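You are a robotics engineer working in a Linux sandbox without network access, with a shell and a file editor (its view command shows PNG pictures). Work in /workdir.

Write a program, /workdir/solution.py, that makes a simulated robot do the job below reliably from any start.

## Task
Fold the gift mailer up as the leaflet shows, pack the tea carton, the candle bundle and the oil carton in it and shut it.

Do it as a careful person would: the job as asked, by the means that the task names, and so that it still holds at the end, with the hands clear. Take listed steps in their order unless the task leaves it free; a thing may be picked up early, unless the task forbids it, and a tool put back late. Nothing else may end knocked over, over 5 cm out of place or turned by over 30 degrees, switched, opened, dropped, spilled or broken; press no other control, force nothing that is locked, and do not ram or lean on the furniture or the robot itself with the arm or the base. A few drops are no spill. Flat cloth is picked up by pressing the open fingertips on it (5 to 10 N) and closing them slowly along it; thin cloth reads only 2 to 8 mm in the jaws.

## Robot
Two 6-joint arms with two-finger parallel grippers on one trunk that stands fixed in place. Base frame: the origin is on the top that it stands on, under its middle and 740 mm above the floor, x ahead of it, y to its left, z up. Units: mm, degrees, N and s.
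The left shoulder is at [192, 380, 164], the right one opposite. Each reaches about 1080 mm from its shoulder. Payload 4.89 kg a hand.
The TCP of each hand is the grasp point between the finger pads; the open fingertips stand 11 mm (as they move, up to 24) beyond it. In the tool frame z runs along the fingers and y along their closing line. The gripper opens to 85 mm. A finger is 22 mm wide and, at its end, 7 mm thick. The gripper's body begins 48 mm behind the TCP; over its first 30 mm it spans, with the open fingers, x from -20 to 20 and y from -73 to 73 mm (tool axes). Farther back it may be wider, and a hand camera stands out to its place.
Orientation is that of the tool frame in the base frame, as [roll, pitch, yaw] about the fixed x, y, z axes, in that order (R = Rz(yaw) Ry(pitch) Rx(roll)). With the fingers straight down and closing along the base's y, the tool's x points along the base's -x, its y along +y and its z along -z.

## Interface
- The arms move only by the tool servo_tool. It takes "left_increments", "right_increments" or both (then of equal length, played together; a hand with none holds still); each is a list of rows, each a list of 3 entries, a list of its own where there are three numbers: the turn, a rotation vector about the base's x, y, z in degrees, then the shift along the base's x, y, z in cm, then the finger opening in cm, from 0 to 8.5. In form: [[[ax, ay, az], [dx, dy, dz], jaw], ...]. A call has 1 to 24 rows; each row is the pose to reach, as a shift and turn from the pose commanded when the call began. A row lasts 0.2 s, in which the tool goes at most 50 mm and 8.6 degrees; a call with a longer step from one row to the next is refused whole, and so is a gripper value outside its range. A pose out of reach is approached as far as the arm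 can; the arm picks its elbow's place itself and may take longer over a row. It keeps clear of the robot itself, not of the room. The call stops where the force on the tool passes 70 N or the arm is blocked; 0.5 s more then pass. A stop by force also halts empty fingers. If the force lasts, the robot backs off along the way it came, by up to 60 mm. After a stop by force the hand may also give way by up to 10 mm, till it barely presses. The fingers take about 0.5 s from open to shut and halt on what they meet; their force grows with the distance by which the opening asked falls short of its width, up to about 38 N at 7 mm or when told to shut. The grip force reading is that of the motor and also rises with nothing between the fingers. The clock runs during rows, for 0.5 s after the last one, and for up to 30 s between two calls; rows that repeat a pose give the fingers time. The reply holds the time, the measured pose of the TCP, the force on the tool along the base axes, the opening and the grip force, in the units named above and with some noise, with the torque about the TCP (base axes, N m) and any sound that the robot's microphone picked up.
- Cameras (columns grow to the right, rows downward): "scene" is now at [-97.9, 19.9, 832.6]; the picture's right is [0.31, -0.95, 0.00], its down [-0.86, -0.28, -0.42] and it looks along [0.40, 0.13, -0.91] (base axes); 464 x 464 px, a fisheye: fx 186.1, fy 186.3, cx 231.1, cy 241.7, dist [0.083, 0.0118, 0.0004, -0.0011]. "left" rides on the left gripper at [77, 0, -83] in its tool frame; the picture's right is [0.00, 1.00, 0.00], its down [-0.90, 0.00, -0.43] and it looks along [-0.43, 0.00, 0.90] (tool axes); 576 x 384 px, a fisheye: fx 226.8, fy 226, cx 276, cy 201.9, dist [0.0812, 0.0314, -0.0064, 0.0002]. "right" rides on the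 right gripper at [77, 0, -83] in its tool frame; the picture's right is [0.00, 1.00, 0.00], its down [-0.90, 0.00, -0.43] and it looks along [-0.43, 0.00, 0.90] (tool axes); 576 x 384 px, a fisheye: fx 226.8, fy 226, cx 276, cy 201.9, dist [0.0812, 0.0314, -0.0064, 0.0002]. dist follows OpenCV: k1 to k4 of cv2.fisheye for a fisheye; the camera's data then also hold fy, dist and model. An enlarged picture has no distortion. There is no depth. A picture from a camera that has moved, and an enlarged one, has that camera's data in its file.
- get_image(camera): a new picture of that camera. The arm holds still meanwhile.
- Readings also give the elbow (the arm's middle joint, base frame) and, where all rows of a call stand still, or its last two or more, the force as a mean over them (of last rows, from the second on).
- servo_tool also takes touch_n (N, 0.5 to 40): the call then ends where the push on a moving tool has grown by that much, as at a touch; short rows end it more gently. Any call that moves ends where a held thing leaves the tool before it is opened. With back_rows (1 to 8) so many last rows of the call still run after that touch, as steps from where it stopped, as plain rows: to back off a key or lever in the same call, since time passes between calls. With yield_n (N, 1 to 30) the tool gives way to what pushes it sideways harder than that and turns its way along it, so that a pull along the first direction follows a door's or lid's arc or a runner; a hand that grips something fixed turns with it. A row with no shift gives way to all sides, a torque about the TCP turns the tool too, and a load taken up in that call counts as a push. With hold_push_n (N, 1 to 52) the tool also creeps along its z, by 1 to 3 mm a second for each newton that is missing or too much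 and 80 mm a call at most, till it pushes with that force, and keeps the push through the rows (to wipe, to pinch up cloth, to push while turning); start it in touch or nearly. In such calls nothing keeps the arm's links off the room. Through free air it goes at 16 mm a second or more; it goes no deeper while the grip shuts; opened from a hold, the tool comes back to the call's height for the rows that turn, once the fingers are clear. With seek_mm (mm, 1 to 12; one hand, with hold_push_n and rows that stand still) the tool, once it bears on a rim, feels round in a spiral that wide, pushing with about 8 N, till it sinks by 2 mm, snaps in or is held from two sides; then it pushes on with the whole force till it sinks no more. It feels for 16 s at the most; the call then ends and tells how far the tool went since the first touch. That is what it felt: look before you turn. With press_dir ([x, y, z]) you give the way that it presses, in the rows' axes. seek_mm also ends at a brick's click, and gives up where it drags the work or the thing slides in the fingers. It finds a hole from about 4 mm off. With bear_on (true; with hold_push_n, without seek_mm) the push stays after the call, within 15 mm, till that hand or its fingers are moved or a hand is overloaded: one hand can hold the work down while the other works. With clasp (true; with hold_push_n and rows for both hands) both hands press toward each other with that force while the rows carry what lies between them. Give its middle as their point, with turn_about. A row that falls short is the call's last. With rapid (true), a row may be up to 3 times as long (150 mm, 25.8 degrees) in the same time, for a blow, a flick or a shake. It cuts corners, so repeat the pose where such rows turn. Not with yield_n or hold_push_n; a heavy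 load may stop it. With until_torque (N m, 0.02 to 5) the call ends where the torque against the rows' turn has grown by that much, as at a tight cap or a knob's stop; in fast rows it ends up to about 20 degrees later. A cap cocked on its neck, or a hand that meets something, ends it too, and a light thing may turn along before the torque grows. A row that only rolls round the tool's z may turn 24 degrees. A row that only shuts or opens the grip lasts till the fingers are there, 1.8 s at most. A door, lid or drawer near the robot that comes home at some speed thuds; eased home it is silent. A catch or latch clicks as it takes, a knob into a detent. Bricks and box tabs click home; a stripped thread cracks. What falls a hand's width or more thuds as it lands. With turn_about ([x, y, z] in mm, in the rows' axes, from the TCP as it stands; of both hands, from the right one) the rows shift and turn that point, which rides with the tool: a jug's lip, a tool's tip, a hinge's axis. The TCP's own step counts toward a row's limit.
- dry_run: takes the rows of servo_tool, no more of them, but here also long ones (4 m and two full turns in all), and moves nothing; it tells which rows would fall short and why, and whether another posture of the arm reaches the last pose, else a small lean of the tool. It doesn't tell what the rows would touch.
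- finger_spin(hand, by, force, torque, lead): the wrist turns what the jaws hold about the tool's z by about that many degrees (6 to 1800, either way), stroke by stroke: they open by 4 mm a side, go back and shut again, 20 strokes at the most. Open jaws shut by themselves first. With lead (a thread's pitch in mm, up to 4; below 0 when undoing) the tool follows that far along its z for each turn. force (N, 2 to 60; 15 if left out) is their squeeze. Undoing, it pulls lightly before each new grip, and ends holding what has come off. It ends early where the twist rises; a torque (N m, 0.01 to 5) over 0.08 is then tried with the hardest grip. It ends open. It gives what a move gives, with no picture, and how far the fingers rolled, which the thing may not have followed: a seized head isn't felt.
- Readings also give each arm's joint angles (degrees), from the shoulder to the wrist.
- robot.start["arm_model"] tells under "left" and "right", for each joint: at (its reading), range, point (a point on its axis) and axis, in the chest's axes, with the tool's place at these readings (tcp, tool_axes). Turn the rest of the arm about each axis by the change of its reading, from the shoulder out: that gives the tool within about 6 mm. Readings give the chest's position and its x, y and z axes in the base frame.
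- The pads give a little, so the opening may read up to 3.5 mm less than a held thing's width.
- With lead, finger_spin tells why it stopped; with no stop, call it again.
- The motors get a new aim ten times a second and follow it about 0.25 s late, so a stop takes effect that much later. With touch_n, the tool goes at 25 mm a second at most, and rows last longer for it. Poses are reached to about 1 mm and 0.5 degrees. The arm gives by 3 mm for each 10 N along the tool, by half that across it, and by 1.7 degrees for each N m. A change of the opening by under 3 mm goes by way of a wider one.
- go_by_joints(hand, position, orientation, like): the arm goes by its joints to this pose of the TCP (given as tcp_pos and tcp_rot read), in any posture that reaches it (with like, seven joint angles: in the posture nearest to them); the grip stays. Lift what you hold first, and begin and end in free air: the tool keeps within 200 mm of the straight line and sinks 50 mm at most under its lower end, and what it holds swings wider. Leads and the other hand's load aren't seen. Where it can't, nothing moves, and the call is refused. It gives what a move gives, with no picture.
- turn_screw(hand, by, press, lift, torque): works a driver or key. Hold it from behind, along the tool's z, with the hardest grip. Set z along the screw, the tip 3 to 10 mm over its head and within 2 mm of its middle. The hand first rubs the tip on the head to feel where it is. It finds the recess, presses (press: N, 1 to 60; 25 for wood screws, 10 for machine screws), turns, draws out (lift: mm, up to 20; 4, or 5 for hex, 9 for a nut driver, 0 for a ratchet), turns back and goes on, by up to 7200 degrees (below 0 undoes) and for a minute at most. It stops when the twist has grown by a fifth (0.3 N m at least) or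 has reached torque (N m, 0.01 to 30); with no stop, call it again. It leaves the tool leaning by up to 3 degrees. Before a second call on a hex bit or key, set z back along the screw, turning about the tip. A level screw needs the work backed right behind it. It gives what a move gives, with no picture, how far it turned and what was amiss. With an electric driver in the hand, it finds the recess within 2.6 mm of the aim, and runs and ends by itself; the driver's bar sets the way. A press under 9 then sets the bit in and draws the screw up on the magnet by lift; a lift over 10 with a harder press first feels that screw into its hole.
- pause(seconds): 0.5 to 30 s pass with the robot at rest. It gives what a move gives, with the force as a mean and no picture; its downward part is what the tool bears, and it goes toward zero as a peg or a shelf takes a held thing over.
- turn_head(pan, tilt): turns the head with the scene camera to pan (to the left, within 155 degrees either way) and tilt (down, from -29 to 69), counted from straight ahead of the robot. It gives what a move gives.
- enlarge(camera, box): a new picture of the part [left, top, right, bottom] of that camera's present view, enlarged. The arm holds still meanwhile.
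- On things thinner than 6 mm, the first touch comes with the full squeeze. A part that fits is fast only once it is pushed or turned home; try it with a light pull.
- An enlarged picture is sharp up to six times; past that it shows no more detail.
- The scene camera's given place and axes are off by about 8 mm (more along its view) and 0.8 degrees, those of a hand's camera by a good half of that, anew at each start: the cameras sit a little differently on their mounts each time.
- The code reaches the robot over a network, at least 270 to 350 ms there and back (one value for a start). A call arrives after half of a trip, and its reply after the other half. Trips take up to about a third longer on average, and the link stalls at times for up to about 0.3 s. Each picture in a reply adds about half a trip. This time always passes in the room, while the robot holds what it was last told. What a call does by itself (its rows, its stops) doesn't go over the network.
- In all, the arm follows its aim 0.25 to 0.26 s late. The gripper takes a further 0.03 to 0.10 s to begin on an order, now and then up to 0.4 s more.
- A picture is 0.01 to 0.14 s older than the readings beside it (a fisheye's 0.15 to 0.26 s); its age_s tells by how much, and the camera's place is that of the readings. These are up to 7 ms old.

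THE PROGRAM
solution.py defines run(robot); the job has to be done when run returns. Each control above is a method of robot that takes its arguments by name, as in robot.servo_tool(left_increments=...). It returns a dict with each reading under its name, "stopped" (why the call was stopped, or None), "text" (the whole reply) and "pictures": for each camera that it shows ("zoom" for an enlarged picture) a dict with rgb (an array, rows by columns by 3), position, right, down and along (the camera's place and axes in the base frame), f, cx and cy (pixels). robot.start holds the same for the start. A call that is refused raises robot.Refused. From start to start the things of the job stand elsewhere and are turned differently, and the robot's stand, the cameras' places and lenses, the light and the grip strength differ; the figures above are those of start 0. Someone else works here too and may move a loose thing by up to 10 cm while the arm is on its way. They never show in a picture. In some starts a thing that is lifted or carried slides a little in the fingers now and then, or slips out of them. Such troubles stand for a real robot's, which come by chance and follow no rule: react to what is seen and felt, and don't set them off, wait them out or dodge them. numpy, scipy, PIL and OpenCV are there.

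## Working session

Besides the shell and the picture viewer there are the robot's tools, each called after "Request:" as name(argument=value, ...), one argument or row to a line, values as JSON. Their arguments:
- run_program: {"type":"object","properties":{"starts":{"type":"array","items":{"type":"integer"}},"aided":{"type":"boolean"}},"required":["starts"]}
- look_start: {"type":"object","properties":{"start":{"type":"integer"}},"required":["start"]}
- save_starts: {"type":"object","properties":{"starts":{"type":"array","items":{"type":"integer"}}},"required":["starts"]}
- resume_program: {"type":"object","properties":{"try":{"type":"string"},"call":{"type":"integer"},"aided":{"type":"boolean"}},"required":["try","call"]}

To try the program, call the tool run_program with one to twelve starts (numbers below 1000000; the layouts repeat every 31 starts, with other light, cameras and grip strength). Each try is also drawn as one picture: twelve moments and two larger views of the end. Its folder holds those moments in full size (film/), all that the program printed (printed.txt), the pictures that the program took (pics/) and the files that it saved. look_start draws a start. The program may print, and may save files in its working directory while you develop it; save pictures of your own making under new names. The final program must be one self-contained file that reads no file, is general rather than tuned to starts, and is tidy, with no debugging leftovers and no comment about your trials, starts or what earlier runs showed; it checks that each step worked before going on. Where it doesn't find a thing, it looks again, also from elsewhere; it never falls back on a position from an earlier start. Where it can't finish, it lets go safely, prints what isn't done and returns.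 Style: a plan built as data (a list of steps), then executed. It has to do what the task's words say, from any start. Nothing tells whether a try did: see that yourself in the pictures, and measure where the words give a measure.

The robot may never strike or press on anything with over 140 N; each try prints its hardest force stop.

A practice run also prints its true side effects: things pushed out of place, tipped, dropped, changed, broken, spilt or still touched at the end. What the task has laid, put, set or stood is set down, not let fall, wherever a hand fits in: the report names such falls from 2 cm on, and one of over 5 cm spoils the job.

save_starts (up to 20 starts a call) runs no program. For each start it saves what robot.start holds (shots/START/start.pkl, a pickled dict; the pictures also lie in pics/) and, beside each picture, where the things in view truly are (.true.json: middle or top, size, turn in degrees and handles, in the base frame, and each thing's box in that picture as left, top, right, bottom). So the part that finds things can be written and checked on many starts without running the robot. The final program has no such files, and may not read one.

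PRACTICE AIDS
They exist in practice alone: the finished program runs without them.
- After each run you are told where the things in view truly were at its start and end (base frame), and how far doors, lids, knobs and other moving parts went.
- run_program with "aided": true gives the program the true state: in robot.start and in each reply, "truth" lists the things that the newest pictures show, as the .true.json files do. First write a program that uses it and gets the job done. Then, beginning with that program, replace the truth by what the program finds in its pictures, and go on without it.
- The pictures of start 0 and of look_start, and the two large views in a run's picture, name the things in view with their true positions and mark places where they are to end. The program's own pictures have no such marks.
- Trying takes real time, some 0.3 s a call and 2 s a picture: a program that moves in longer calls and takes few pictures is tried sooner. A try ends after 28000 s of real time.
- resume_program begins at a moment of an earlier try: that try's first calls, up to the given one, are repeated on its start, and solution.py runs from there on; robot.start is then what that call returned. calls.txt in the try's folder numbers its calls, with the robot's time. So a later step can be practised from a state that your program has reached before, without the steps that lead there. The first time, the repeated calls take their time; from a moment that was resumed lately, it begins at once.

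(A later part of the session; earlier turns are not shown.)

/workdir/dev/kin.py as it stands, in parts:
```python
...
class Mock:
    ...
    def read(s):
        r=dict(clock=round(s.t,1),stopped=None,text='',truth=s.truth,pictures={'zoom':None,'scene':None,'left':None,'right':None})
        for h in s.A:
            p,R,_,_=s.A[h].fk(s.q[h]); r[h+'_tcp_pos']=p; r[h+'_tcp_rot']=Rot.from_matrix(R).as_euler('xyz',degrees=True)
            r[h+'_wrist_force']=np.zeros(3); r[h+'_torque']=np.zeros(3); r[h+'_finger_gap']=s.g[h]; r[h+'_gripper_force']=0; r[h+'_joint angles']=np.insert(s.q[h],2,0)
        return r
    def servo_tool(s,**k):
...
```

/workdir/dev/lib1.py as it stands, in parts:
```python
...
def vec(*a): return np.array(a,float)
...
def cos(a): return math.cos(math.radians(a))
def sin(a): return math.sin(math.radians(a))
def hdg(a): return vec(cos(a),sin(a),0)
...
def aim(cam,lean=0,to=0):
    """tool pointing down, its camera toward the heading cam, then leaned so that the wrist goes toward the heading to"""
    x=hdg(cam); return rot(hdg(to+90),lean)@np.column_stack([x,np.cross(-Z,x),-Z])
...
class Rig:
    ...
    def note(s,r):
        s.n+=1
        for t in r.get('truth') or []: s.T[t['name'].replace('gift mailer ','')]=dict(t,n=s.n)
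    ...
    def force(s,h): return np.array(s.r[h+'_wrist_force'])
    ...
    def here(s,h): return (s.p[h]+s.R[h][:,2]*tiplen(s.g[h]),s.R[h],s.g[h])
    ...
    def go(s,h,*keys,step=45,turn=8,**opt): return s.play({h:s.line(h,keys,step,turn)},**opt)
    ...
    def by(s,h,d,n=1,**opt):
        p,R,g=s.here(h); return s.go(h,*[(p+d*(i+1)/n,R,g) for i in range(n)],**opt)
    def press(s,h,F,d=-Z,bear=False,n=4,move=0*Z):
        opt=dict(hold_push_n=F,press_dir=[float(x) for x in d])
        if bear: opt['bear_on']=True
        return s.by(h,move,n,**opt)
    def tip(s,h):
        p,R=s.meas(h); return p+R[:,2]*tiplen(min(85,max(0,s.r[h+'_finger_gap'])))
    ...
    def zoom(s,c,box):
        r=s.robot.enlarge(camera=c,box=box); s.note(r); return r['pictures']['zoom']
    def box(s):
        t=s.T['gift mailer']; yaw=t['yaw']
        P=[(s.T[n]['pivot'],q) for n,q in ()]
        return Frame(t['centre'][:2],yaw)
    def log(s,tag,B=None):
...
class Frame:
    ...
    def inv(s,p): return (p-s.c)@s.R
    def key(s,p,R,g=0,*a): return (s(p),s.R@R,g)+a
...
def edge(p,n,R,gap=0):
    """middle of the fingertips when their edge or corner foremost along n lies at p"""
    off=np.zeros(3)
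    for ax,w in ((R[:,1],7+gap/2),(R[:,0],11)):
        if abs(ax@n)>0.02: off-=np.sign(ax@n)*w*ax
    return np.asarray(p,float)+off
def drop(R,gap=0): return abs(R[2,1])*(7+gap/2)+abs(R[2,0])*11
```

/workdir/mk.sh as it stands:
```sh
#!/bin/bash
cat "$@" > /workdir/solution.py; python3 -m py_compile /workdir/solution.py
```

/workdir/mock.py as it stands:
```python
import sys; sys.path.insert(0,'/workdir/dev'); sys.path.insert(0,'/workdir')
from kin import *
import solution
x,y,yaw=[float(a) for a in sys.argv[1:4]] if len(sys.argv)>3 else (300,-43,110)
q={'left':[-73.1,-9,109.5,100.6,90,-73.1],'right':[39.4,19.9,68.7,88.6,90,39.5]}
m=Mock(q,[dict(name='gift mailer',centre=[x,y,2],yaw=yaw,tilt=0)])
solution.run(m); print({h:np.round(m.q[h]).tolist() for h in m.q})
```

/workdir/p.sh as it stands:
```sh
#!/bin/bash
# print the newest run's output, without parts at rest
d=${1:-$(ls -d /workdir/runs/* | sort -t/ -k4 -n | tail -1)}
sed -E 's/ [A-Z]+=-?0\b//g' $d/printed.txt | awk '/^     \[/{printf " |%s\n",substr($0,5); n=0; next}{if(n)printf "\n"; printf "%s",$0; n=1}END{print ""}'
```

```bash
cd /workdir; cat > dev/ops.py <<'EOF'
def hold(g,h,B,p,cam,lean,to,F=25,via=()):
    Rh=aim(cam,lean,to); ph=vec(p[0],p[1],3+drop(Rh))
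    g.go(h,*via,B.key(ph+(0,0,110),Rh),B.key(ph+(0,0,25),Rh),B.key(ph+(0,0,4),Rh,0,15))
    g.press(h,F,bear=True,n=4); g.log('hold',B)
def let_go(g,h,up=110):
    g.by(h,Z*up,4)
def touch_edge(g,h,B,E,o,cam):
    """finger against the flat flap's edge E (box frame), o = outward heading"""
    O=hdg(o); V=aim(cam); P=vec(E[0],E[1],0)+O*12
    g.go(h,B.key(P+Z*110,V),B.key(P+Z*25,V),B.key(P+Z*5,V,0,12))
    for i in range(3):
        g.go(h,B.key(P+Z*1.3,V,0,4)); g.log('low',B)
        if abs(g.tip(h)[2]-1.2)<0.6: break
    g.press(h,6,B.d(*-O),n=8); g.log('edge',B)
def run(robot):
    g=Rig(robot); B=g.box(); L,R='left','right'
    hold(g,L,B,(40,35),45,22,45,via=[((480,500,260),aim(180),0)])
    o=-90; O=hdg(o); cam=180; u=-40
    touch_edge(g,R,B,(u,-129),o,cam)
    p0=B.inv(g.here(R)[0]); Lf=67.5
    E=lambda t:p0-O*7+O*Lf*(cos(t)-1)+Z*Lf*sin(t)
    g.go(R,*[B.key(E(t)+O*7,aim(cam),0) for t in (3,6,9,12,15,18)]); g.log('lift',B)
    for a,t,d in ((15,20,0),(30,22,2),(45,25,6)):
        Ra=aim(cam,a,o); g.go(R,B.key(edge(E(t)-O*d,-O,Ra),Ra),turn=5); g.log('lean',B)
    H=vec(u,-61.5,1.5)
    def on(t,r,a):
        n=-O*sin(t)+Z*cos(t); Ra=aim(cam,a,o); return B.key(edge(H+(O*cos(t)+Z*sin(t))*r-n*1.5,n,Ra),Ra,0,12)
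    for t,r,a in ((45,54,45),(70,52,42),(90,50,35),(110,48,25),(130,48,15),(150,48,10)):
        g.go(R,on(t,r,a)); g.log(f'push{t}',B)
    g.go(R,*[on(t,48,15) for t in (130,110,90,70)]); g.log('back',B)
    g.by(R,B.d(0,-20,60),2); g.log('off',B)
    g.zoom('scene',[160,130,320,290])
EOF
./mk.sh dev/lib1.py dev/ops.py; python3 mock.py | grep '!!'
```

```text
(no output)
```

Request:
resume_program(
  try="016_start0",
  call=14,
  aided=true,
)

```text
start 0: the program ran to its end; ended at 62 s after 19 calls; force stops 0; side effects: gift is still touched; picture: runs/021_start0/film.png
truly, at the start (base frame, mm): gift mailer middle [206.0, 221.0, 2.0], turned 106.0 degrees; tea carton middle [333.0, 618.0, 18.0], turned -91.0 degrees; gift mailer inside top [202.0, 220.0, 3.0], turned 106.0 degrees; candle bundle middle [173.0, 625.0, 18.0], turned -96.0 degrees; oil carton middle [253.0, 622.0, 20.0], turned -91.0 degrees; order board middle [248.0, 622.0, 4.0], turned -93.0 degrees; gift mailer left front ear middle [330.0, 128.0, 2.0], turned to -0.0 degrees (shut 90.0, open 0.0); gift mailer left inner wall middle [262.0, 22.0, 2.0], turned to 0.0 degrees (shut 90.0, open 0.0); gift mailer left wall top middle [252.0, 57.0, 2.0], turned to 0.0 degrees (shut 90.0, open 0.0); gift mailer left outer wall middle [242.0, 93.0, 2.0], turned to 0.0 degrees (shut 90.0, open 0.0); gift mailer front wall middle [297.0, 247.0, 2.0], turned to 0.0 degrees (shut 90.0, open 0.0)
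truly, at the end (base frame, mm): gift mailer middle [300.0, -43.0, 2.0], turned 110.0 degrees; tea carton middle [333.0, 618.0, 18.0], turned -91.0 degrees; gift mailer inside top [296.0, -45.0, 3.0], turned 110.0 degrees; candle bundle middle [173.0, 625.0, 18.0], turned -96.0 degrees; oil carton middle [253.0, 622.0, 20.0], turned -91.0 degrees; gift mailer back wall middle [210.0, -76.0, 2.0], turned to 0.0 degrees (shut 90.0, open 0.0); gift mailer right back ear middle [169.0, 39.0, 2.0], turned to 0.5 degrees (shut 90.0, open 0.0); gift mailer right outer wall middle [254.0, 81.0, 2.0], turned to 0.2 degrees (shut 90.0, open 0.0); gift mailer front wall middle [390.0, -10.0, 2.0], turned to -0.0 degrees (shut 90.0, open 0.0); gift mailer right wall top middle [242.0, 116.0, 2.0], turned to -0.1 degrees (shut 90.0, open 0.0); gift mailer left front ear middle [431.0, -126.0, 2.0], turned to 0.1 degrees (shut 90.0, open 0.0); gift mailer lid middle [122.0, -108.0, 2.0], turned to -0.0 degrees (shut 90.0, open 0.0); gift mailer right front ear middle [346.0, 104.0, 2.0], turned to 0.4 degrees (shut 90.0, open 0.0); gift mailer right lid wing middle [83.0, -3.0, 2.0], turned to 0.2 degrees (shut 90.0, open 0.0); gift mailer right inner wall middle [229.0, 151.0, 2.0], turned to -0.0 degrees (shut 90.0, open 0.0); gift mailer left back ear middle [254.0, -191.0, 2.0], turned to 0.3 degrees (shut 90.0, open 0.0)
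truly, parts that move: gift mailer left front ear turns from 90 (shut) to 0 (open) degrees: -0 at the start, -0 to 0.1 on the way, 0.1 at the end; gift mailer left inner wall turns from 90 (shut) to 0 (open) degrees: 0 at the start, 0 to 0 on the way, -0 at the end; gift mailer left wall top turns from 90 (shut) to 0 (open) degrees: 0 at the start, -0.1 to 0 on the way, -0.1 at the end; gift mailer left outer wall turns from 90 (shut) to 0 (open) degrees: 0 at the start, 0 to 0.3 on the way, 0.2 at the end; gift mailer front wall turns from 90 (shut) to 0 (open) degrees: 0 at the start, 0 to 0.3 on the way, -0 at the end; gift mailer left back ear turns from 90 (shut) to 0 (open) degrees: 0.3 at the start, 0.3 to 0.3 on the way, 0.3 at the end; gift mailer back wall turns from 90 (shut) to 0 (open) degrees: 0 at the start, 0 to 0 on the way, 0 at the end; gift mailer left lid wing turns from 90 (shut) to 0 (open) degrees: 0.3 at the start, 0.3 to 0.3 on the way, 0.3 at the end
[3] hold t=36.6 L:40.1,37.2,6.2 F(3.2,-0.5,24.0) g0 R:-70.6,100.8,200.0 F(0.1,0.4,-0.2) g0 | 300,-43,2 y110 t0 
[5] low t=40.8 L:40.1,37.2,6.2 F(3.9,-0.0,23.8) g0 R:-39.9,-139.9,1.7 F(0.4,0.1,0.0) g0 | 300,-43,2 y110 t0 
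[6] edge t=43.2 L:39.9,37.2,6.3 F(4.9,0.2,24.9) g0 R:-39.5,-131.4,2.9 F(0.1,-1.7,1.7) g0 | 300,-43,2 y110 t0 
[7] lift t=45.3 L:39.9,37.2,6.3 F(3.9,0.1,24.9) g0 R:-38.9,-127.4,22.7 F(-0.5,-0.1,-0.1) g0 | 300,-43,2 y110 t0 
[8] lean t=46.9 L:39.9,37.2,6.3 F(4.6,0.7,24.6) g0 R:-40.2,-127.0,23.6 F(0.5,0.5,-0.7) g0 | 300,-43,2 y110 t0 
[9] lean t=48.6 L:39.9,37.2,6.4 F(4.8,1.2,24.9) g0 R:-39.7,-123.3,25.0 F(-0.2,-0.5,0.3) g0 | 300,-43,2 y110 t0 
[10] lean t=50.2 L:39.9,37.1,6.3 F(3.0,0.3,23.8) g0 R:-38.9,-117.5,26.3 F(0.2,-0.1,0.2) g0 | 300,-43,2 y110 t0 
[11] push45 t=51.5 L:39.8,37.2,6.3 F(4.7,0.4,24.0) g0 R:-40.4,-105.3,34.0 F(-0.2,0.4,-0.5) g0 | 300,-43,2 y110 t0 
[12] push70 t=52.8 L:39.8,37.2,6.3 F(4.2,0.1,23.2) g0 R:-40.1,-85.5,43.7 F(0.9,-0.2,0.4) g0 | 300,-43,2 y110 t0 
[13] push90 t=54.0 L:39.8,37.2,6.3 F(2.9,0.6,23.5) g0 R:-39.1,-68.5,48.7 F(-0.1,-0.3,0.2) g0 | 300,-43,2 y110 t0 
[14] push110 t=55.3 L:39.8,37.2,6.4 F(3.5,1.4,24.4) g0 R:-41.0,-53.6,43.9 F(0.4,-0.8,0.0) g0 | 300,-43,2 y110 t0 
[15] push130 t=56.5 L:39.8,37.2,6.4 F(3.4,0.5,24.2) g0 R:-40.9,-37.9,37.4 F(-0.3,0.4,1.2) g0 | 300,-43,2 y110 t0 
[16] push150 t=57.9 L:39.8,37.2,6.3 F(3.9,0.1,24.5) g0 R:-39.6,-26.5,25.8 F(-0.1,0.5,0.9) g0 | 300,-43,2 y110 t0 
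[17] back t=60.4 L:39.7,37.2,6.3 F(3.6,0.9,24.7) g0 R:-39.5,-86.5,43.5 F(-0.7,-0.8,-0.1) g0 | 300,-43,2 y110 t0 
[18] off t=61.6 L:39.7,37.2,6.4 F(3.8,0.5,23.9) g0 R:-39.4,-105.6,104.2 F(1.2,-0.5,0.2) g0 | 300,-43,2 y110 t0
```

```bash
cd /workdir; python3 - <<'EOF'
s=open('dev/ops.py').read()
a=s.index("def touch_edge"); b=s.index("def run")
s=s[:a]+'''def touch_edge(g,h,B,E,o,cam):
    """finger against the flat flap's edge E (box frame), o = outward heading"""
    O=hdg(o); V=aim(cam); P=vec(E[0],E[1],0)+O*12
    g.go(h,B.key(P+Z*110,V),B.key(P+Z*25,V),B.key(P+Z*5,V,0,12))
    g.go(h,B.key(P+Z*2.5,V,0,4))
    g.press(h,3,n=6); g.log('table',B)
    d=(B.inv(g.tip(h))-P)@O+5+2.5
    for i in range(4):
        g.press(h,3,n=max(2,int(d/2)),move=B.d(*-O)*d); g.log('edge',B)
        f=g.force(h)@B.d(*O)
        if f>6: break
        d=2
'''+s[b:]
open('dev/ops.py','w').write(s)
EOF
./mk.sh dev/lib1.py dev/ops.py; python3 mock.py | grep '!!'
```

```text
(no output)
```

Request:
resume_program(
  try="016_start0",
  call=14,
  aided=true,
)

```text
start 0: the program ran to its end; ended at 64 s after 21 calls; force stops 0; side effects: gift is still touched; picture: runs/022_start0/film.png
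truly, at the start (base frame, mm): gift mailer middle [206.0, 221.0, 2.0], turned 106.0 degrees; tea carton middle [333.0, 618.0, 18.0], turned -91.0 degrees; gift mailer inside top [202.0, 220.0, 3.0], turned 106.0 degrees; candle bundle middle [173.0, 625.0, 18.0], turned -96.0 degrees; oil carton middle [253.0, 622.0, 20.0], turned -91.0 degrees; order board middle [248.0, 622.0, 4.0], turned -93.0 degrees; gift mailer left front ear middle [330.0, 128.0, 2.0], turned to -0.0 degrees (shut 90.0, open 0.0); gift mailer left inner wall middle [262.0, 22.0, 2.0], turned to 0.0 degrees (shut 90.0, open 0.0); gift mailer left wall top middle [252.0, 57.0, 2.0], turned to 0.0 degrees (shut 90.0, open 0.0); gift mailer left outer wall middle [242.0, 93.0, 2.0], turned to 0.0 degrees (shut 90.0, open 0.0); gift mailer front wall middle [297.0, 247.0, 2.0], turned to 0.0 degrees (shut 90.0, open 0.0)
truly, at the end (base frame, mm): gift mailer middle [299.0, -44.0, 2.0], turned 110.0 degrees; tea carton middle [333.0, 618.0, 18.0], turned -91.0 degrees; gift mailer inside top [296.0, -45.0, 3.0], turned 110.0 degrees; candle bundle middle [173.0, 625.0, 18.0], turned -96.0 degrees; oil carton middle [253.0, 622.0, 20.0], turned -91.0 degrees; gift mailer back wall middle [209.0, -76.0, 2.0], turned to 0.0 degrees (shut 90.0, open 0.0); gift mailer right back ear middle [170.0, 40.0, 2.0], turned to 0.5 degrees (shut 90.0, open 0.0); gift mailer right outer wall middle [255.0, 81.0, 2.0], turned to 0.2 degrees (shut 90.0, open 0.0); gift mailer front wall middle [389.0, -12.0, 2.0], turned to 0.0 degrees (shut 90.0, open 0.0); gift mailer right wall top middle [242.0, 116.0, 2.0], turned to -0.1 degrees (shut 90.0, open 0.0); gift mailer left front ear middle [429.0, -128.0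, 2.0], turned to 0.1 degrees (shut 90.0, open 0.0); gift mailer lid middle [121.0, -108.0, 2.0], turned to -0.0 degrees (shut 90.0, open 0.0); gift mailer right front ear middle [347.0, 103.0, 2.0], turned to 0.4 degrees (shut 90.0, open 0.0); gift mailer right lid wing middle [83.0, -2.0, 2.0], turned to 0.2 degrees (shut 90.0, open 0.0); gift mailer right inner wall middle [230.0, 151.0, 2.0], turned to -0.0 degrees (shut 90.0, open 0.0); gift mailer left back ear middle [252.0, -191.0, 2.0], turned to 0.3 degrees (shut 90.0, open 0.0)
truly, parts that move: gift mailer left front ear turns from 90 (shut) to 0 (open) degrees: -0 at the start, -0 to 0.1 on the way, 0.1 at the end; gift mailer left inner wall turns from 90 (shut) to 0 (open) degrees: 0 at the start, 0 to 0 on the way, -0 at the end; gift mailer left wall top turns from 90 (shut) to 0 (open) degrees: 0 at the start, -0.1 to 0 on the way, -0.1 at the end; gift mailer left outer wall turns from 90 (shut) to 0 (open) degrees: 0 at the start, 0 to 0.3 on the way, 0.2 at the end; gift mailer front wall turns from 90 (shut) to 0 (open) degrees: 0 at the start, 0 to 0.3 on the way, 0 at the end; gift mailer left back ear turns from 90 (shut) to 0 (open) degrees: 0.3 at the start, 0.3 to 0.3 on the way, 0.3 at the end; gift mailer back wall turns from 90 (shut) to 0 (open) degrees: 0 at the start, 0 to 0 on the way, 0 at the end; gift mailer left lid wing turns from 90 (shut) to 0 (open) degrees: 0.3 at the start, 0.3 to 0.3 on the way, 0.3 at the end
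[3] hold t=36.6 L:40.1,37.2,6.2 F(3.2,-0.5,24.0) g0 R:-70.6,100.8,200.0 F(0.1,0.4,-0.2) g0 | 300,-43,2 y110 t0 
[6] table t=42.6 L:39.9,37.2,6.3 F(5.0,0.2,24.9) g0 R:-39.9,-140.4,0.1 F(0.2,0.3,1.7) g0 | 300,-43,2 y110 t0 
[7] edge t=44.1 L:39.9,37.2,6.3 F(3.9,0.1,24.8) g0 R:-39.8,-135.3,-0.1 F(-0.1,-5.0,3.0) g0 | 300,-43,2 y110 t0 
[8] edge t=45.4 L:39.9,37.4,6.2 F(4.9,0.8,24.1) g0 R:-40.4,-134.3,-0.1 F(-1.9,-8.4,3.1) g0 | 300,-43,2 y110 t0 
[9] lift t=47.5 L:39.8,37.9,6.2 F(3.6,1.7,24.1) g0 R:-38.2,-127.9,19.2 F(0.1,-1.0,-0.4) g0 | 299,-44,2 y110 t0 
[10] lean t=49.2 L:39.8,37.8,6.2 F(3.1,1.4,24.4) g0 R:-41.4,-129.4,21.7 F(0.4,0.2,0.5) g0 | 299,-44,2 y110 t0 
[11] lean t=50.6 L:39.8,37.8,6.2 F(3.2,2.9,23.9) g0 R:-40.2,-127.3,21.7 F(0.1,1.2,-0.8) g0 | 299,-44,2 y110 t0 
[12] lean t=52.1 L:39.8,37.8,6.2 F(3.3,1.7,25.2) g0 R:-40.3,-120.3,23.5 F(0.4,0.6,0.4) g0 | 299,-44,2 y110 t0 
[13] push45 t=53.4 L:39.8,37.8,6.2 F(3.7,1.5,24.0) g0 R:-40.5,-105.6,33.5 F(-0.9,1.2,-0.5) g0 | 299,-44,2 y110 t0 
[14] push70 t=54.8 L:39.7,37.8,6.2 F(4.1,1.5,24.0) g0 R:-40.7,-85.2,43.7 F(0.5,1.5,-0.2) g0 | 299,-44,2 y110 t0 
[15] push90 t=56.1 L:39.7,37.8,6.2 F(2.7,1.3,24.2) g0 R:-40.2,-67.8,46.8 F(-0.2,-0.2,0.6) g0 | 299,-44,2 y110 t0 
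[16] push110 t=57.4 L:39.7,37.7,6.2 F(3.1,2.1,24.5) g0 R:-39.7,-53.0,44.0 F(-0.8,-0.0,0.1) g0 | 299,-44,2 y110 t0 
[17] push130 t=58.7 L:39.7,37.7,6.2 F(3.3,2.6,23.4) g0 R:-41.0,-38.8,37.7 F(0.9,-0.0,-0.1) g0 | 299,-44,2 y110 t0 
[18] push150 t=60.0 L:39.7,37.7,6.2 F(3.3,1.7,25.4) g0 R:-39.4,-27.4,25.7 F(1.0,0.5,0.2) g0 | 299,-44,2 y110 t0 
[19] back t=62.5 L:39.7,37.7,6.2 F(2.6,1.7,23.2) g0 R:-39.2,-86.0,44.6 F(-0.0,0.2,0.6) g0 | 299,-44,2 y110 t0 
[20] off t=63.8 L:39.7,37.7,6.2 F(2.8,1.9,23.5) g0 R:-39.1,-105.9,104.4 F(0.8,-0.2,-0.4) g0 | 299,-44,2 y110 t0
```

```bash
cd /workdir; sed -n 14,24p runs/022_start0/calls.txt; cat > dev/e2.py <<'EOF'
def run(robot):
    g=Rig(robot); B=g.box(); L,R='left','right'
    g.log('start',B)
    import copy
    p,Rr,_=g.here(R); tot=0
    for i in range(10):
        g.r=robot.servo_tool(right_increments=[[[0,0,0],[0,0,0.12],0]]); g.note(g.r); g.log('up',B); print('   ',g.T['front wall']['now'],g.r['right_torque'])
EOF
./mk.sh dev/lib1.py dev/e2.py; for r in 010 011 012 013; do echo == $r; sed -n '/def run/,$p' runs/${r}_start0/solution.py | head -24; ./p.sh runs/${r}_start0 | cut -c1-220 | head -14; done
```

```text
14 28.2 s servo_tool
15 33.8 s servo_tool
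16 34.9 s servo_tool
17 36.6 s servo_tool
18 39.4 s servo_tool
19 40.6 s servo_tool
20 42.6 s servo_tool
21 44.1 s servo_tool
22 45.4 s servo_tool
23 47.5 s servo_tool
24 49.2 s servo_tool
== 010
def run(robot):
    g=Rig(robot); B=g.box(); print(B.c,B.yaw)
    R=B.tool(-Z,X); h='right'
    g.go(h,(B(-265,0,100),R,0),(B(-265,0,10),R,0)); g.log('a',h,B)
    for i in range(3): g.go(h,(B(-265,0,10),R,0)); g.log('still',h,B)
    g.r=robot.pause(seconds=3); g.log('pause',h,B)
    for z in (9.5,9,8.5,8,8.5,9,9.5,10): g.go(h,(B(-265,0,z),R,0)); g.log(f'z{z}',h,B)
    for u in (-260,-255,-250,-255,-260,-265): g.go(h,(B(u,0,10),R,0)); g.log(f'u{u}',h,B)
    for z in (3,1,0,-1,-2,-3,-4,-2,0,1,2): g.go(h,(B(-265,0,z),R,0),step=1); g.log(f'z{z}',h,B)
[279.  64.   0.] 95.0
[1] a t=21.0 r:[-265.2, 0.9, 8.0] F[0.0, -0.6, 0.5] g0.0
[2] still t=22.1 r:[-265.2, 0.9, 8.1] F[0.6, -0.2, -0.3] g0.0
[3] still t=23.2 r:[-265.2, 0.9, 8.1] F[0.3, 0.6, -0.8] g0.0
[4] still t=24.3 r:[-265.2, 0.9, 8.1] F[0.6, 0.3, -0.3] g0.0
[4] pause t=28.2 r:[-265.2, 0.9, 8.1] F[-0.3, -0.2, -0.5] g0.0
[5] z9.5 t=29.2 r:[-265.7, 0.1, 8.0] F[0.2, -0.1, 0.4] g0.0
[6] z9 t=30.4 r:[-265.9, -1.0, 8.2] F[-0.2, 0.1, -0.3] g0.0
[7] z8.5 t=31.4 r:[-265.8, -0.8, 7.0] F[-0.5, -0.1, -0.4] g0.0
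[8] z8 t=32.5 r:[-265.8, -0.8, 7.0] F[0.0, 0.2, -0.4] g0.0
[9] z8.5 t=33.6 r:[-265.8, -0.8, 7.0] F[-0.1, -1.0, 0.4] g0.0
[10] z9 t=34.8 r:[-265.9, -1.3, 7.9] F[0.3, -0.4, -0.5] g0.0
[11] z9.5 t=35.9 r:[-265.8, -1.1, 7.8] F[-0.8, 0.4, 0.4] g0.0
[12] z10 t=37.0 r:[-265.5, -1.0, 9.0] F[-0.2, -0.7, 0.3] g0.0
== 011
def run(robot):
    g=Rig(robot); B=g.box(); print(B.c,B.yaw)
    RL=B.tool(vec(-0.4,0,-1),X); R=B.tool(-Z,X)
    g.both([(B(60,0,150),RL,0),(B(60,0,12),RL,0)],[(B(-255,0,100),R,0),(B(-255,0,10),R,0)])
    g.sync('left'); g.sync('right')
    g.both([(B(60,0,4),RL,0,2),(B(60,0,-4),RL,0,1)],[(B(-255,0,1.2),R,0,2)]); g.log('hold',None,B)
    h='right'; z0=1.2
    g.go(h,(B(-235,0,z0),R,0),step=1,touch_n=4); g.log('edge',None,B); g.angles()
    u0=B.inv(g.tip(h))[0]; r=-98.5-u0-7
    for a in (0,1,3,6,10,15,20,30,40,50,60):
        t=np.radians(a); rr=r-1.5-a*0.02
        g.go(h,(B(-98.5-7-rr*np.cos(t),0,z0+rr*np.sin(t)),R,0),step=4); g.log(f'arc {a}',h,B); g.angles()
    g.zoom('scene',[150,150,310,310])
[279.  64.   0.] 95.0
[2] hold t=27.4 l:[60.4, -2.6, 3.2] F[3.1, 6.4, 25.6] g0.0 r:[-256.6, 0.3, -0.0] F[-0.5, 1.1, 0.7] g0.2
STOP stopped in row 5 (right hand): the force on the tool changed by as much as was asked; the 
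[3] edge t=29.4 l:[60.0, -3.3, 4.0] F[-0.6, 0.1, 4.4] g0.0 r:[-253.0, -0.0, -0.0] F[-1.1, -0.0, 0.1] g0.2 | [279.0, 64.0, 2.0] 95.0 0
[4] arc 0 t=30.4 r:[-251.9, -0.2, 0.2] F[-0.5, 0.3, 0.8] g0.2 | [279.0, 64.0, 2.0] 95.0 0
[5] arc 1 t=31.4 r:[-251.8, 1.1, 2.2] F[0.3, 0.8, 0.3] g0.2 | [279.0, 64.0, 2.0] 95.0 0
[6] arc 3 t=32.7 r:[-251.9, 0.1, 8.0] F[0.4, -0.0, -0.9] g0.2 | [279.0, 64.0, 2.0] 95.0 0
[7] arc 6 t=34.0 r:[-250.8, 0.9, 15.8] F[1.0, -0.3, -0.5] g0.2 | [279.0, 64.0, 2.0] 95.0 0
[8] arc 10 t=35.5 r:[-250.0, 1.0, 25.2] F[-0.1, -1.0, 0.4] g0.2 | [279.0, 64.0, 2.0] 95.0 0
[9] arc 15 t=37.2 r:[-246.9, -0.1, 38.2] F[0.4, -0.4, -0.6] g0.2 | [279.0, 64.0, 2.0] 95.0 0
[10] arc 20 t=38.8 r:[-242.9, -0.0, 51.9] F[-0.3, 0.4, -0.1] g0.2 | [279.0, 64.0, 2.0] 95.0 0
[11] arc 30 t=41.2 r:[-232.0, 0.2, 73.6] F[0.2, -0.3, -0.4] g0.2 | [279.0, 64.0, 2.0] 95.0 0
[12] arc 40 t=43.5 r:[-217.2, 0.9, 94.0] F[0.6, -0.5, 0.5] g0.2 | [279.0, 64.0, 2.0] 95.0 0
[13] arc 50 t=45.7 r:[-199.2, 0.2, 112.4] F[-0.0, -0.3, -0.8] g0.2 | [279.0, 64.0, 2.0] 95.0 0
== 012
def run(robot):
    g=Rig(robot); B=g.box(); print(B.c,B.yaw)
    RL=B.tool(vec(-0.4,0,-1),X); R=B.tool(-Z,X)
    g.both([(B(60,0,150),RL,0),(B(60,0,12),RL,0)],[(B(-255,0,100),R,0),(B(-255,0,10),R,0)])
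    g.sync('left'); g.sync('right')
    g.both([(B(60,0,4),RL,0,2),(B(60,0,-4),RL,0,1)],[(B(-255,0,2.2),R,0,2)]); g.log('hold',None,B)
    h='right'; z0=2.2
    for u in np.arange(-250,-235,1.5):
        g.go(h,(B(u,0,z0),R,0)); g.log(f'edge {u}',None,B)
        if (g.force(h)@B.R)[0]<-6: break
    r=-98.5-u-7
    for a in (1,3,6,10,15,20,30,40,50,60):
        t=np.radians(a); rr=r-a*0.02
        g.go(h,(B(-98.5-7-rr*np.cos(t),0,z0+rr*np.sin(t)),R,0),step=4); g.log(f'arc {a}',h,B); g.angles()
    g.zoom('scene',[150,150,310,310])
[279.  64.   0.] 95.0
[2] hold t=27.6 l:[60.6, -2.5, 3.2] F[2.4, 6.3, 25.8] g0.0 r:[-256.1, -0.3, 1.5] F[-0.6, -0.4, -0.3] g0.2
[3] edge -250.0 t=28.7 l:[60.5, -2.6, 3.2] F[2.3, 4.8, 26.9] g0.0 r:[-251.7, 0.5, 1.3] F[0.1, 0.4, -0.2] g0.2
[4] edge -248.5 t=29.7 l:[60.5, -2.6, 3.2] F[2.4, 6.0, 26.2] g0.0 r:[-250.7, 0.4, 0.3] F[-0.3, 0.1, 0.5] g0.2
[5] edge -247.0 t=30.8 l:[60.5, -2.6, 3.2] F[2.8, 5.9, 26.6] g0.0 r:[-249.0, 0.1, 0.6] F[-0.6, 0.8, 0.5] g0.2
[6] edge -245.5 t=31.9 l:[60.4, -2.6, 3.2] F[2.6, 5.2, 25.4] g0.0 r:[-248.0, 0.0, 0.5] F[0.5, -0.8, -0.3] g0.2
[7] edge -244.0 t=33.1 l:[60.4, -2.7, 3.2] F[2.8, 5.7, 25.6] g0.0 r:[-245.6, 0.9, 0.6] F[-1.1, -0.2, -0.6] g0.2
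[8] edge -242.5 t=34.1 l:[60.4, -2.7, 3.2] F[2.8, 5.8, 26.4] g0.0 r:[-245.3, 0.9, 0.6] F[-4.1, 0.5, -0.1] g0.2
[9] edge -241.0 t=35.2 l:[60.4, -2.7, 3.2] F[2.1, 5.1, 26.6] g0.0 r:[-244.8, 0.7, 0.6] F[-7.6, 1.1, 0.6] g0.2
[10] arc 1 t=36.2 r:[-244.9, 0.8, 2.8] F[-7.0, 0.1, 0.0] g0.2 | [279.0, 63.0, 2.0] 95.0 0 LIW=1 LWT=1
[11] arc 3 t=37.5 r:[-244.6, 0.4, 7.9] F[-6.2, 1.5, 0.6] g0.2 | [279.0, 63.0, 2.0] 95.0 0 LIW=3 LWT=3
[12] arc 6 t=38.8 r:[-243.8, 0.5, 13.7] F[-5.3, 0.3, 1.0] g0.2 | [279.0, 63.0, 2.0] 95.0 0 LIW=5 LOW=1 LWT=5
[13] arc 10 t=40.4 r:[-241.8, 0.2, 24.5] F[-5.7, 1.2, 0.7] g0.2 | [280.0, 63.0, 2.0] 95.0 0 LIW=6 LOW=3 LWT=7
[14] arc 15 t=41.9 r:[-239.1, 0.5, 35.9] F[-4.2, -0.9, -0.2] g0.2 | [280.0, 63.0, 2.0] 95.0 0 LIW=7 LOW=7 LWT=8
== 013
def run(robot):
    g=Rig(robot); B=g.box(); h='right'
    T=lambda a:B.tool(vec(np.sin(np.radians(a)),0,-np.cos(np.radians(a))),X)
    def K(u,z,a): # leading corner of the shut fingers
        R=T(a); return (B(u,0,z)-R[:,1]*7,R,0)
    def seq(tag,*ks,step=6):
        g.go(h,*[K(*k) for k in ks],step=step); g.log(tag,h,B); g.angles()
    seq('a',(-234,2,0),(-232,20,0),(-222,42,10))
    seq('b',(-200,58,30))
    seq('c',(-170,55,45))
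    seq('d',(-140,45,45))
    seq('back',(-200,30,45))
    seq('e',(-120,45,45))
    seq('back',(-190,30,45))
    seq('f',(-100,45,45))
    g.zoom('scene',[150,150,310,310])
    seq('back',(-180,30,45))
    g.r=robot.pause(seconds=10); g.note(g.r); g.angles()
    seq('f',(-100,45,45))
    g.r=robot.pause(seconds=10); g.note(g.r); g.angles()
    seq('back',(-180,30,45))
    g.zoom('scene',[150,150,310,310])
[1] a t=36.8 r:[-229.2, -0.7, 41.2] F[-6.1, 0.4, 2.6] g0.0 | [280.0, 64.0, 2.0] 95.0 0 LIW=20 LWT=16
[2] b t=38.6 r:[-206.8, -0.8, 57.7] F[-7.1, 0.5, 8.0] g0.0 | [280.0, 64.0, 2.0] 95.0 0 LIW=50 LWT=12
[3] c t=40.7 r:[-174.0, -0.9, 51.0] F[-1.9, 1.3, 1.5] g0.0 | [280.0, 64.0, 2.0] 95.0 0 LIW=78 LOW=3 LWT=12
[4] d t=42.8 r:[-144.0, 0.2, 39.9] F[-2.3, 0.7, 0.7] g0.0 | [280.0, 64.0, 2.0] 95.0 0 LIW=117 LOW=4 LWT=13
[5] back t=45.8 r:[-203.1, -0.3, 24.8] F[0.3, 0.2, 0.0] g0.0 | [280.0, 64.0, 2.0] 95.0 0 LIW=59 LWT=4
[6] e t=49.5 r:[-124.0, -1.3, 40.6] F[-1.4, -0.9, 1.2] g0.0 | [280.0, 64.0, 2.0] 95.0 0 LIW=133 LOW=3 LWT=11
[7] back t=52.7 r:[-193.0, 0.2, 24.3] F[-0.0, 0.6, 0.4] g0.0 | [280.0, 64.0, 2.0] 95.0 0 LIW=70 LWT=4
[8] f t=56.8 r:[-103.4, -0.1, 40.8] F[-0.8, -0.7, 1.0] g0.0 | [280.0, 64.0, 2.0] 95.0 0 LIW=140 LOW=2 LWT=10
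STOP stopped in row 5 (left hand): the force on the tool passed its limit at 70 N (the readings
[10] back t=59.0 r:[-116.8, -1.5, 40.4] F[0.2, 0.9, 0.4] g0.0 | [283.0, 54.0, 2.0] 95.0 0 LIW=140 LOW=1 LWT=9
 | [283.0, 54.0, 2.0] 95.0 0 LIW=140 LOW=1 LWT=9
[12] f t=71.2 r:[-105.8, 0.4, 38.7] F[0.2, -0.8, 0.9] g0.0 | [283.0, 54.0, 2.0] 95.0 0 LIW=121 LWT=7
 | [283.0, 54.0, 2.0] 95.0 0 LIW=120 LWT=7
[14] back t=86.1 r:[-184.9, 0.4, 25.3] F[3.5, 0.5, 3.6] g0.0 | [295.0, -37.0, 2.0] 93.0 0 LIW=137 LWT=6
```

Request:
resume_program(
  try="022_start0",
  call=22,
  aided=true,
)

```text
start 0: the program ran to its end; ended at 57 s after 10 calls; force stops 0; side effects: gift is still touched; picture: runs/023_start0/film.png
truly, at the start (base frame, mm): gift mailer middle [206.0, 221.0, 2.0], turned 106.0 degrees; tea carton middle [333.0, 618.0, 18.0], turned -91.0 degrees; gift mailer inside top [202.0, 220.0, 3.0], turned 106.0 degrees; candle bundle middle [173.0, 625.0, 18.0], turned -96.0 degrees; oil carton middle [253.0, 622.0, 20.0], turned -91.0 degrees; order board middle [248.0, 622.0, 4.0], turned -93.0 degrees; gift mailer left front ear middle [330.0, 128.0, 2.0], turned to -0.0 degrees (shut 90.0, open 0.0); gift mailer left inner wall middle [262.0, 22.0, 2.0], turned to 0.0 degrees (shut 90.0, open 0.0); gift mailer left wall top middle [252.0, 57.0, 2.0], turned to 0.0 degrees (shut 90.0, open 0.0); gift mailer left outer wall middle [242.0, 93.0, 2.0], turned to 0.0 degrees (shut 90.0, open 0.0); gift mailer front wall middle [297.0, 247.0, 2.0], turned to 0.0 degrees (shut 90.0, open 0.0)
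truly, at the end (base frame, mm): gift mailer middle [299.0, -44.0, 2.0], turned 110.0 degrees; tea carton middle [333.0, 618.0, 18.0], turned -91.0 degrees; gift mailer inside top [295.0, -45.0, 3.0], turned 110.0 degrees; candle bundle middle [173.0, 625.0, 18.0], turned -96.0 degrees; oil carton middle [253.0, 622.0, 20.0], turned -91.0 degrees; gift mailer front wall middle [389.0, -12.0, 6.0], turned to 7.9 degrees (shut 90.0, open 0.0); gift mailer back wall middle [209.0, -76.0, 2.0], turned to 0.0 degrees (shut 90.0, open 0.0); gift mailer right back ear middle [169.0, 40.0, 2.0], turned to 0.5 degrees (shut 90.0, open 0.0); gift mailer left front ear middle [429.0, -128.0, 6.0], turned to 0.1 degrees (shut 90.0, open 0.0); gift mailer right outer wall middle [255.0, 81.0, 2.0], turned to 0.2 degrees (shut 90.0, open 0.0); gift mailer right wall top middle [242.0, 116.0, 2.0], turned to -0.1 degrees (shut 90.0, open 0.0); gift mailer lid middle [121.0, -108.0, 2.0], turned to -0.0 degrees (shut 90.0, open 0.0); gift mailer right front ear middle [346.0, 103.0, 6.0], turned to 0.4 degrees (shut 90.0, open 0.0); gift mailer right lid wing middle [82.0, -2.0, 2.0], turned to 0.2 degrees (shut 90.0, open 0.0); gift mailer left outer wall middle [344.0, -169.0, 2.0], turned to 0.2 degrees (shut 90.0, open 0.0); gift mailer right inner wall middle [230.0, 151.0, 2.0], turned to -0.0 degrees (shut 90.0, open 0.0)
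truly, parts that move: gift mailer left front ear turns from 90 (shut) to 0 (open) degrees: -0 at the start, -0 to 0.1 on the way, 0.1 at the end; gift mailer left inner wall turns from 90 (shut) to 0 (open) degrees: 0 at the start, 0 to 0 on the way, -0 at the end; gift mailer left wall top turns from 90 (shut) to 0 (open) degrees: 0 at the start, -0.1 to 0 on the way, -0.1 at the end; gift mailer left outer wall turns from 90 (shut) to 0 (open) degrees: 0 at the start, 0 to 0.3 on the way, 0.2 at the end; gift mailer front wall turns from 90 (shut) to 0 (open) degrees: 0 at the start, 0 to 7.9 on the way, 7.9 at the end; gift mailer left back ear turns from 90 (shut) to 0 (open) degrees: 0.3 at the start, 0.3 to 0.3 on the way, 0.3 at the end; gift mailer back wall turns from 90 (shut) to 0 (open) degrees: 0 at the start, 0 to 0 on the way, 0 at the end; gift mailer left lid wing turns from 90 (shut) to 0 (open) degrees: 0.3 at the start, 0.3 to 0.3 on the way, 0.3 at the end
[0] start t=45.4 L:39.8,37.2,6.4 F(4.2,0.8,24.1) g0 R:-40.5,-134.2,0.0 F(-1.8,-8.9,3.0) g0 | 300,-43,2 y110 t0 
[1] up t=46.5 L:39.9,37.3,6.4 F(3.2,0.9,25.0) g0 R:-40.6,-134.0,0.0 F(-2.8,-8.6,0.0) g0 | 300,-43,2 y110 t0 
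    0.2 [0.07, -0.19, 0.03]
[2] up t=47.6 L:39.8,37.5,6.4 F(3.8,1.8,24.1) g0 R:-41.0,-133.8,0.6 F(-2.2,-9.0,0.1) g0 | 300,-43,2 y110 t0 FW=1
    0.8 [0.06, -0.19, 0.01]
[3] up t=48.7 L:39.8,37.6,6.4 F(3.8,2.3,23.7) g0 R:-41.1,-133.4,2.0 F(-3.6,-7.8,-1.0) g0 | 299,-44,2 y110 t0 FW=2
    2.0 [0.04, -0.22, 0.07]
[4] up t=50.0 L:39.8,37.7,6.4 F(3.9,2.1,24.7) g0 R:-41.0,-133.4,2.4 F(-4.9,-8.0,-0.2) g0 | 299,-44,2 y110 t0 FW=2
    2.3 [-0.01, -0.21, 0.04]
[5] up t=51.0 L:39.8,37.7,6.4 F(2.6,2.4,24.3) g0 R:-40.8,-133.5,3.5 F(-4.2,-5.9,-0.4) g0 | 299,-44,2 y110 t0 FW=3
    3.2 [-0.04, -0.16, -0.02]
[6] up t=52.2 L:39.8,37.7,6.4 F(4.0,1.6,24.1) g0 R:-41.0,-133.5,4.6 F(-1.5,-6.1,-0.8) g0 | 299,-44,2 y110 t0 FW=4
    4.1 [-0.02, -0.15, 0.02]
[7] up t=53.2 L:39.8,37.7,6.4 F(3.8,2.9,24.5) g0 R:-40.2,-133.4,6.0 F(-2.8,-4.7,-1.5) g0 | 299,-44,2 y110 t0 FW=5
    4.8 [-0.03, -0.11, 0.01]
[8] up t=54.3 L:39.8,37.7,6.4 F(3.9,2.1,23.3) g0 R:-40.3,-133.2,7.3 F(-1.4,-5.0,-1.4) g0 | 299,-44,2 y110 t0 FW=6
    6.0 [0.02, -0.14, 0.03]
[9] up t=55.5 L:39.8,37.7,6.4 F(4.3,1.8,23.6) g0 R:-40.6,-132.9,8.6 F(-0.5,-5.8,-1.2) g0 | 299,-44,2 y110 t0 FW=7
    7.1 [0.02, -0.16, 0.05]
[10] up t=56.6 L:39.7,37.8,6.4 F(3.4,2.3,24.1) g0 R:-40.7,-132.6,9.6 F(-0.2,-6.7,-1.5) g0 | 299,-44,2 y110 t0 FW=8
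    7.9 [0.0, -0.13, 0.02]
```

```bash
cd /workdir; cat > dev/e2.py <<'EOF'
def run(robot):
    g=Rig(robot); B=g.box(); L,R='left','right'
    hold(g,L,B,(25,35),45,22,45,F=40,via=[((480,500,260),aim(180),0)])
    O=hdg(-90); u=-30
    first=True
    for kind,F,dz,mode in [('back',8,1,'pos'),('back',8,3,'pos'),('back',12,3,'pos'),('back',12,1.5,'pos'),('back',10,1.5,'push'),('back',10,3,'push'),('pad',8,3,'pos'),('pad',8,1.5,'pos'),('pad',5,1.5,'pos'),('pad',10,3,'push')]:
        B=g.box()
        V=aim(180) if kind=='back' else aim(180,8,-90); gap=0 if kind=='back' else 80
        off=O*7 if kind=='back' else V[:,1]*np.sign(V[:,1]@O)*-40+Z*1.0
        P=vec(u,-128,0)+O*5+off
        g.go(R,B.key(P+Z*(110 if first else 35),V,gap),B.key(P+Z*20,V,gap),B.key(P+Z*5,V,gap,12)); first=False
        g.go(R,B.key(P+Z*2.0,V,gap,4))
        g.press(R,3,n=6)
        d=(B.inv(g.tip(R))-P)@O+5+F/2.6
        for i in range(4):
            g.press(R,3,n=max(2,int(d/2)),move=B.d(*-O)*d)
            f=g.force(R)@B.d(*O)
            if f>F-1.5: break
            d=min(4,(F-f)/2.2)
        g.log(f'{kind} {F} {dz} {mode} edge',B)
        p0=B.inv(g.here(R)[0]); n=int(16/dz)
        keys=[B.key(p0+Z*z-O*(67-math.sqrt(67**2-z*z)),g.here(R)[1] if 0 else B.R.T@g.here(R)[1],gap) for z in np.linspace(0,16,n+1)[1:]]
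        g.go(R,*keys,**(dict(hold_push_n=F,press_dir=B.d(*-O).tolist()) if mode=='push' else {})); g.log('      up',B)
        g.by(R,B.d(*O)*12,2)
EOF
sed -n '1,/^def run/p' dev/ops.py | head -n -1 > dev/ops0.py; ./mk.sh dev/lib1.py dev/ops0.py dev/e2.py; python3 mock.py | grep '!!'; cat > p.sh <<'EOF'
#!/bin/bash
d=${1:-$(ls -d /workdir/runs/* | sort -t/ -k4 -n | tail -1)}
cat $d/printed.txt
EOF
```

```text
(no output)
```

Request:
resume_program(
  try="016_start0",
  call=14,
  aided=true,
)

```text
start 0: the program ran to its end; ended at 143 s after 64 calls; force stops 0; side effects: gift is still touched; picture: runs/024_start0/film.png
truly, at the start (base frame, mm): gift mailer middle [206.0, 221.0, 2.0], turned 106.0 degrees; tea carton middle [333.0, 618.0, 18.0], turned -91.0 degrees; gift mailer inside top [202.0, 220.0, 3.0], turned 106.0 degrees; candle bundle middle [173.0, 625.0, 18.0], turned -96.0 degrees; oil carton middle [253.0, 622.0, 20.0], turned -91.0 degrees; order board middle [248.0, 622.0, 4.0], turned -93.0 degrees; gift mailer left front ear middle [330.0, 128.0, 2.0], turned to -0.0 degrees (shut 90.0, open 0.0); gift mailer left inner wall middle [262.0, 22.0, 2.0], turned to 0.0 degrees (shut 90.0, open 0.0); gift mailer left wall top middle [252.0, 57.0, 2.0], turned to 0.0 degrees (shut 90.0, open 0.0); gift mailer left outer wall middle [242.0, 93.0, 2.0], turned to 0.0 degrees (shut 90.0, open 0.0); gift mailer front wall middle [297.0, 247.0, 2.0], turned to 0.0 degrees (shut 90.0, open 0.0)
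truly, at the end (base frame, mm): gift mailer middle [299.0, -46.0, 2.0], turned 109.0 degrees; tea carton middle [333.0, 618.0, 18.0], turned -91.0 degrees; gift mailer inside top [295.0, -47.0, 3.0], turned 109.0 degrees; candle bundle middle [173.0, 625.0, 18.0], turned -96.0 degrees; oil carton middle [253.0, 622.0, 20.0], turned -91.0 degrees; gift mailer front wall middle [389.0, -14.0, 2.0], turned to -0.0 degrees (shut 90.0, open 0.0); gift mailer back wall middle [209.0, -77.0, 2.0], turned to 0.0 degrees (shut 90.0, open 0.0); gift mailer left front ear middle [428.0, -130.0, 2.0], turned to 0.1 degrees (shut 90.0, open 0.0); gift mailer right back ear middle [170.0, 39.0, 2.0], turned to 0.5 degrees (shut 90.0, open 0.0); gift mailer right outer wall middle [256.0, 80.0, 2.0], turned to 0.2 degrees (shut 90.0, open 0.0); gift mailer left outer wall middle [343.0, -171.0, 2.0], turned to 0.2 degrees (shut 90.0, open 0.0); gift mailer right wall top middle [243.0, 115.0, 2.0], turned to -0.1 degrees (shut 90.0, open 0.0); gift mailer lid middle [120.0, -108.0, 2.0], turned to -0.0 degrees (shut 90.0, open 0.0); gift mailer right front ear middle [348.0, 101.0, 2.0], turned to 0.3 degrees (shut 90.0, open 0.0); gift mailer left back ear middle [250.0, -192.0, 2.0], turned to 0.3 degrees (shut 90.0, open 0.0); gift mailer right lid wing middle [83.0, -2.0, 2.0], turned to 0.2 degrees (shut 90.0, open 0.0)
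truly, parts that move: gift mailer left front ear turns from 90 (shut) to 0 (open) degrees: -0 at the start, -0 to 0.1 on the way, 0.1 at the end; gift mailer left inner wall turns from 90 (shut) to 0 (open) degrees: 0 at the start, 0 to 0 on the way, -0 at the end; gift mailer left wall top turns from 90 (shut) to 0 (open) degrees: 0 at the start, -0.1 to 0 on the way, -0.1 at the end; gift mailer left outer wall turns from 90 (shut) to 0 (open) degrees: 0 at the start, 0 to 0.3 on the way, 0.2 at the end; gift mailer front wall turns from 90 (shut) to 0 (open) degrees: 0 at the start, 0 to 13.8 on the way, -0 at the end; gift mailer left back ear turns from 90 (shut) to 0 (open) degrees: 0.3 at the start, 0.3 to 0.3 on the way, 0.3 at the end; gift mailer back wall turns from 90 (shut) to 0 (open) degrees: 0 at the start, 0 to 0.1 on the way, 0 at the end; gift mailer left lid wing turns from 90 (shut) to 0 (open) degrees: 0.3 at the start, 0.3 to 0.3 on the way, 0.3 at the end
 back 8 1 pos edge t=44.2 L:24.1,36.0,6.5 F(4.8,1.7,40.8) g0 R:-29.8,-134.6,0.1 F(0.6,-8.0,0.6) g0 | 300,-43,2 y110 t0 
[8]       up t=48.3 L:24.0,36.2,6.5 F(5.3,1.9,40.8) g0 R:-30.2,-132.7,14.8 F(-2.7,-10.4,-1.0) g0 | 300,-43,2 y110 t0 FW=13
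[13] back 8 3 pos edge t=55.9 L:23.9,36.2,6.5 F(5.9,1.4,40.3) g0 R:-29.3,-134.7,0.1 F(0.5,-7.9,2.6) g0 | 300,-43,2 y110 t0 
[14]       up t=57.8 L:23.8,36.3,6.5 F(5.2,3.1,41.1) g0 R:-29.6,-132.6,14.0 F(0.4,-9.5,-1.5) g0 | 300,-44,2 y110 t0 FW=12
[19] back 12 3 pos edge t=65.9 L:24.6,35.9,6.5 F(4.6,1.5,40.8) g0 R:-31.7,-134.0,0.0 F(-0.4,-12.1,1.6) g0 | 300,-44,2 y110 t0 
[20]       up t=67.7 L:24.6,36.2,6.5 F(5.2,2.7,40.7) g0 R:-32.0,-132.1,15.0 F(-2.9,-10.2,-0.8) g0 | 300,-44,2 y110 t0 FW=13
[25] back 12 1.5 pos edge t=75.5 L:24.5,36.2,6.5 F(5.1,2.5,41.4) g0 R:-30.7,-134.0,0.1 F(-0.6,-10.7,1.8) g0 | 300,-44,2 y110 t0 
[26]       up t=78.4 L:24.4,36.3,6.5 F(3.9,3.4,40.7) g0 R:-30.8,-131.8,16.5 F(-2.4,-11.3,-1.3) g0 | 300,-44,2 y110 t0 FW=14
[31] back 10 1.5 push edge t=86.3 L:24.3,36.3,6.5 F(5.6,3.3,40.9) g0 R:-29.8,-134.0,0.1 F(0.4,-9.1,1.8) g0 | 300,-44,2 y110 t0 
[32]       up t=89.2 L:24.3,36.4,6.5 F(4.5,3.1,39.8) g0 R:-29.8,-132.0,14.6 F(-1.9,-8.8,-1.4) g0 | 300,-44,2 y110 t0 FW=12
[38] back 10 3 push edge t=98.3 L:24.2,36.3,6.5 F(3.5,3.1,40.8) g0 R:-30.5,-133.6,0.1 F(0.2,-10.7,3.8) g0 | 300,-44,2 y110 t0 
[39]       up t=100.2 L:24.1,36.3,6.2 F(3.9,3.5,40.3) g0 R:-31.1,-131.8,14.0 F(-0.8,-11.1,-0.5) g0 | 299,-45,2 y110 t0 FW=12
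[44] pad 8 3 pos edge t=108.2 L:24.7,35.0,6.2 F(4.3,2.5,39.9) g0 R:-29.7,-88.7,6.5 F(-0.3,-9.8,0.3) g81 | 299,-45,2 y110 t0 
[45]       up t=110.1 L:24.6,35.1,6.2 F(4.2,3.9,41.4) g0 R:-29.5,-86.4,22.1 F(-0.2,-10.4,-1.1) g81 | 299,-45,2 y110 t0 FW=14
[50] pad 8 1.5 pos edge t=117.9 L:24.6,35.1,6.2 F(4.0,4.0,41.1) g0 R:-30.4,-88.6,6.7 F(0.4,-10.1,-0.6) g81 | 299,-45,2 y109 t0 
[51]       up t=120.8 L:24.5,35.2,6.2 F(2.2,3.8,40.2) g0 R:-30.5,-86.3,21.6 F(-3.0,-8.6,-1.1) g81 | 299,-45,2 y109 t0 FW=13
[56] pad 5 1.5 pos edge t=128.6 L:23.8,35.6,6.2 F(3.4,4.3,40.0) g0 R:-30.2,-89.0,6.3 F(0.8,-7.6,0.6) g81 | 299,-45,2 y109 t0 
[57]       up t=131.6 L:23.7,35.8,6.2 F(2.9,4.6,38.9) g0 R:-30.4,-86.7,21.4 F(2.1,-9.0,-1.5) g81 | 299,-45,2 y109 t0 FW=13
[62] pad 10 3 push edge t=139.6 L:23.7,35.7,6.2 F(1.7,3.7,40.4) g0 R:-30.8,-88.6,6.6 F(-0.1,-8.8,-0.1) g81 | 299,-45,2 y109 t0 
[63]       up t=141.5 L:23.6,35.8,6.2 F(2.3,3.1,41.4) g0 R:-30.8,-86.8,20.8 F(-1.6,-10.0,-1.3) g81 | 299,-46,2 y109 t0 FW=13
```

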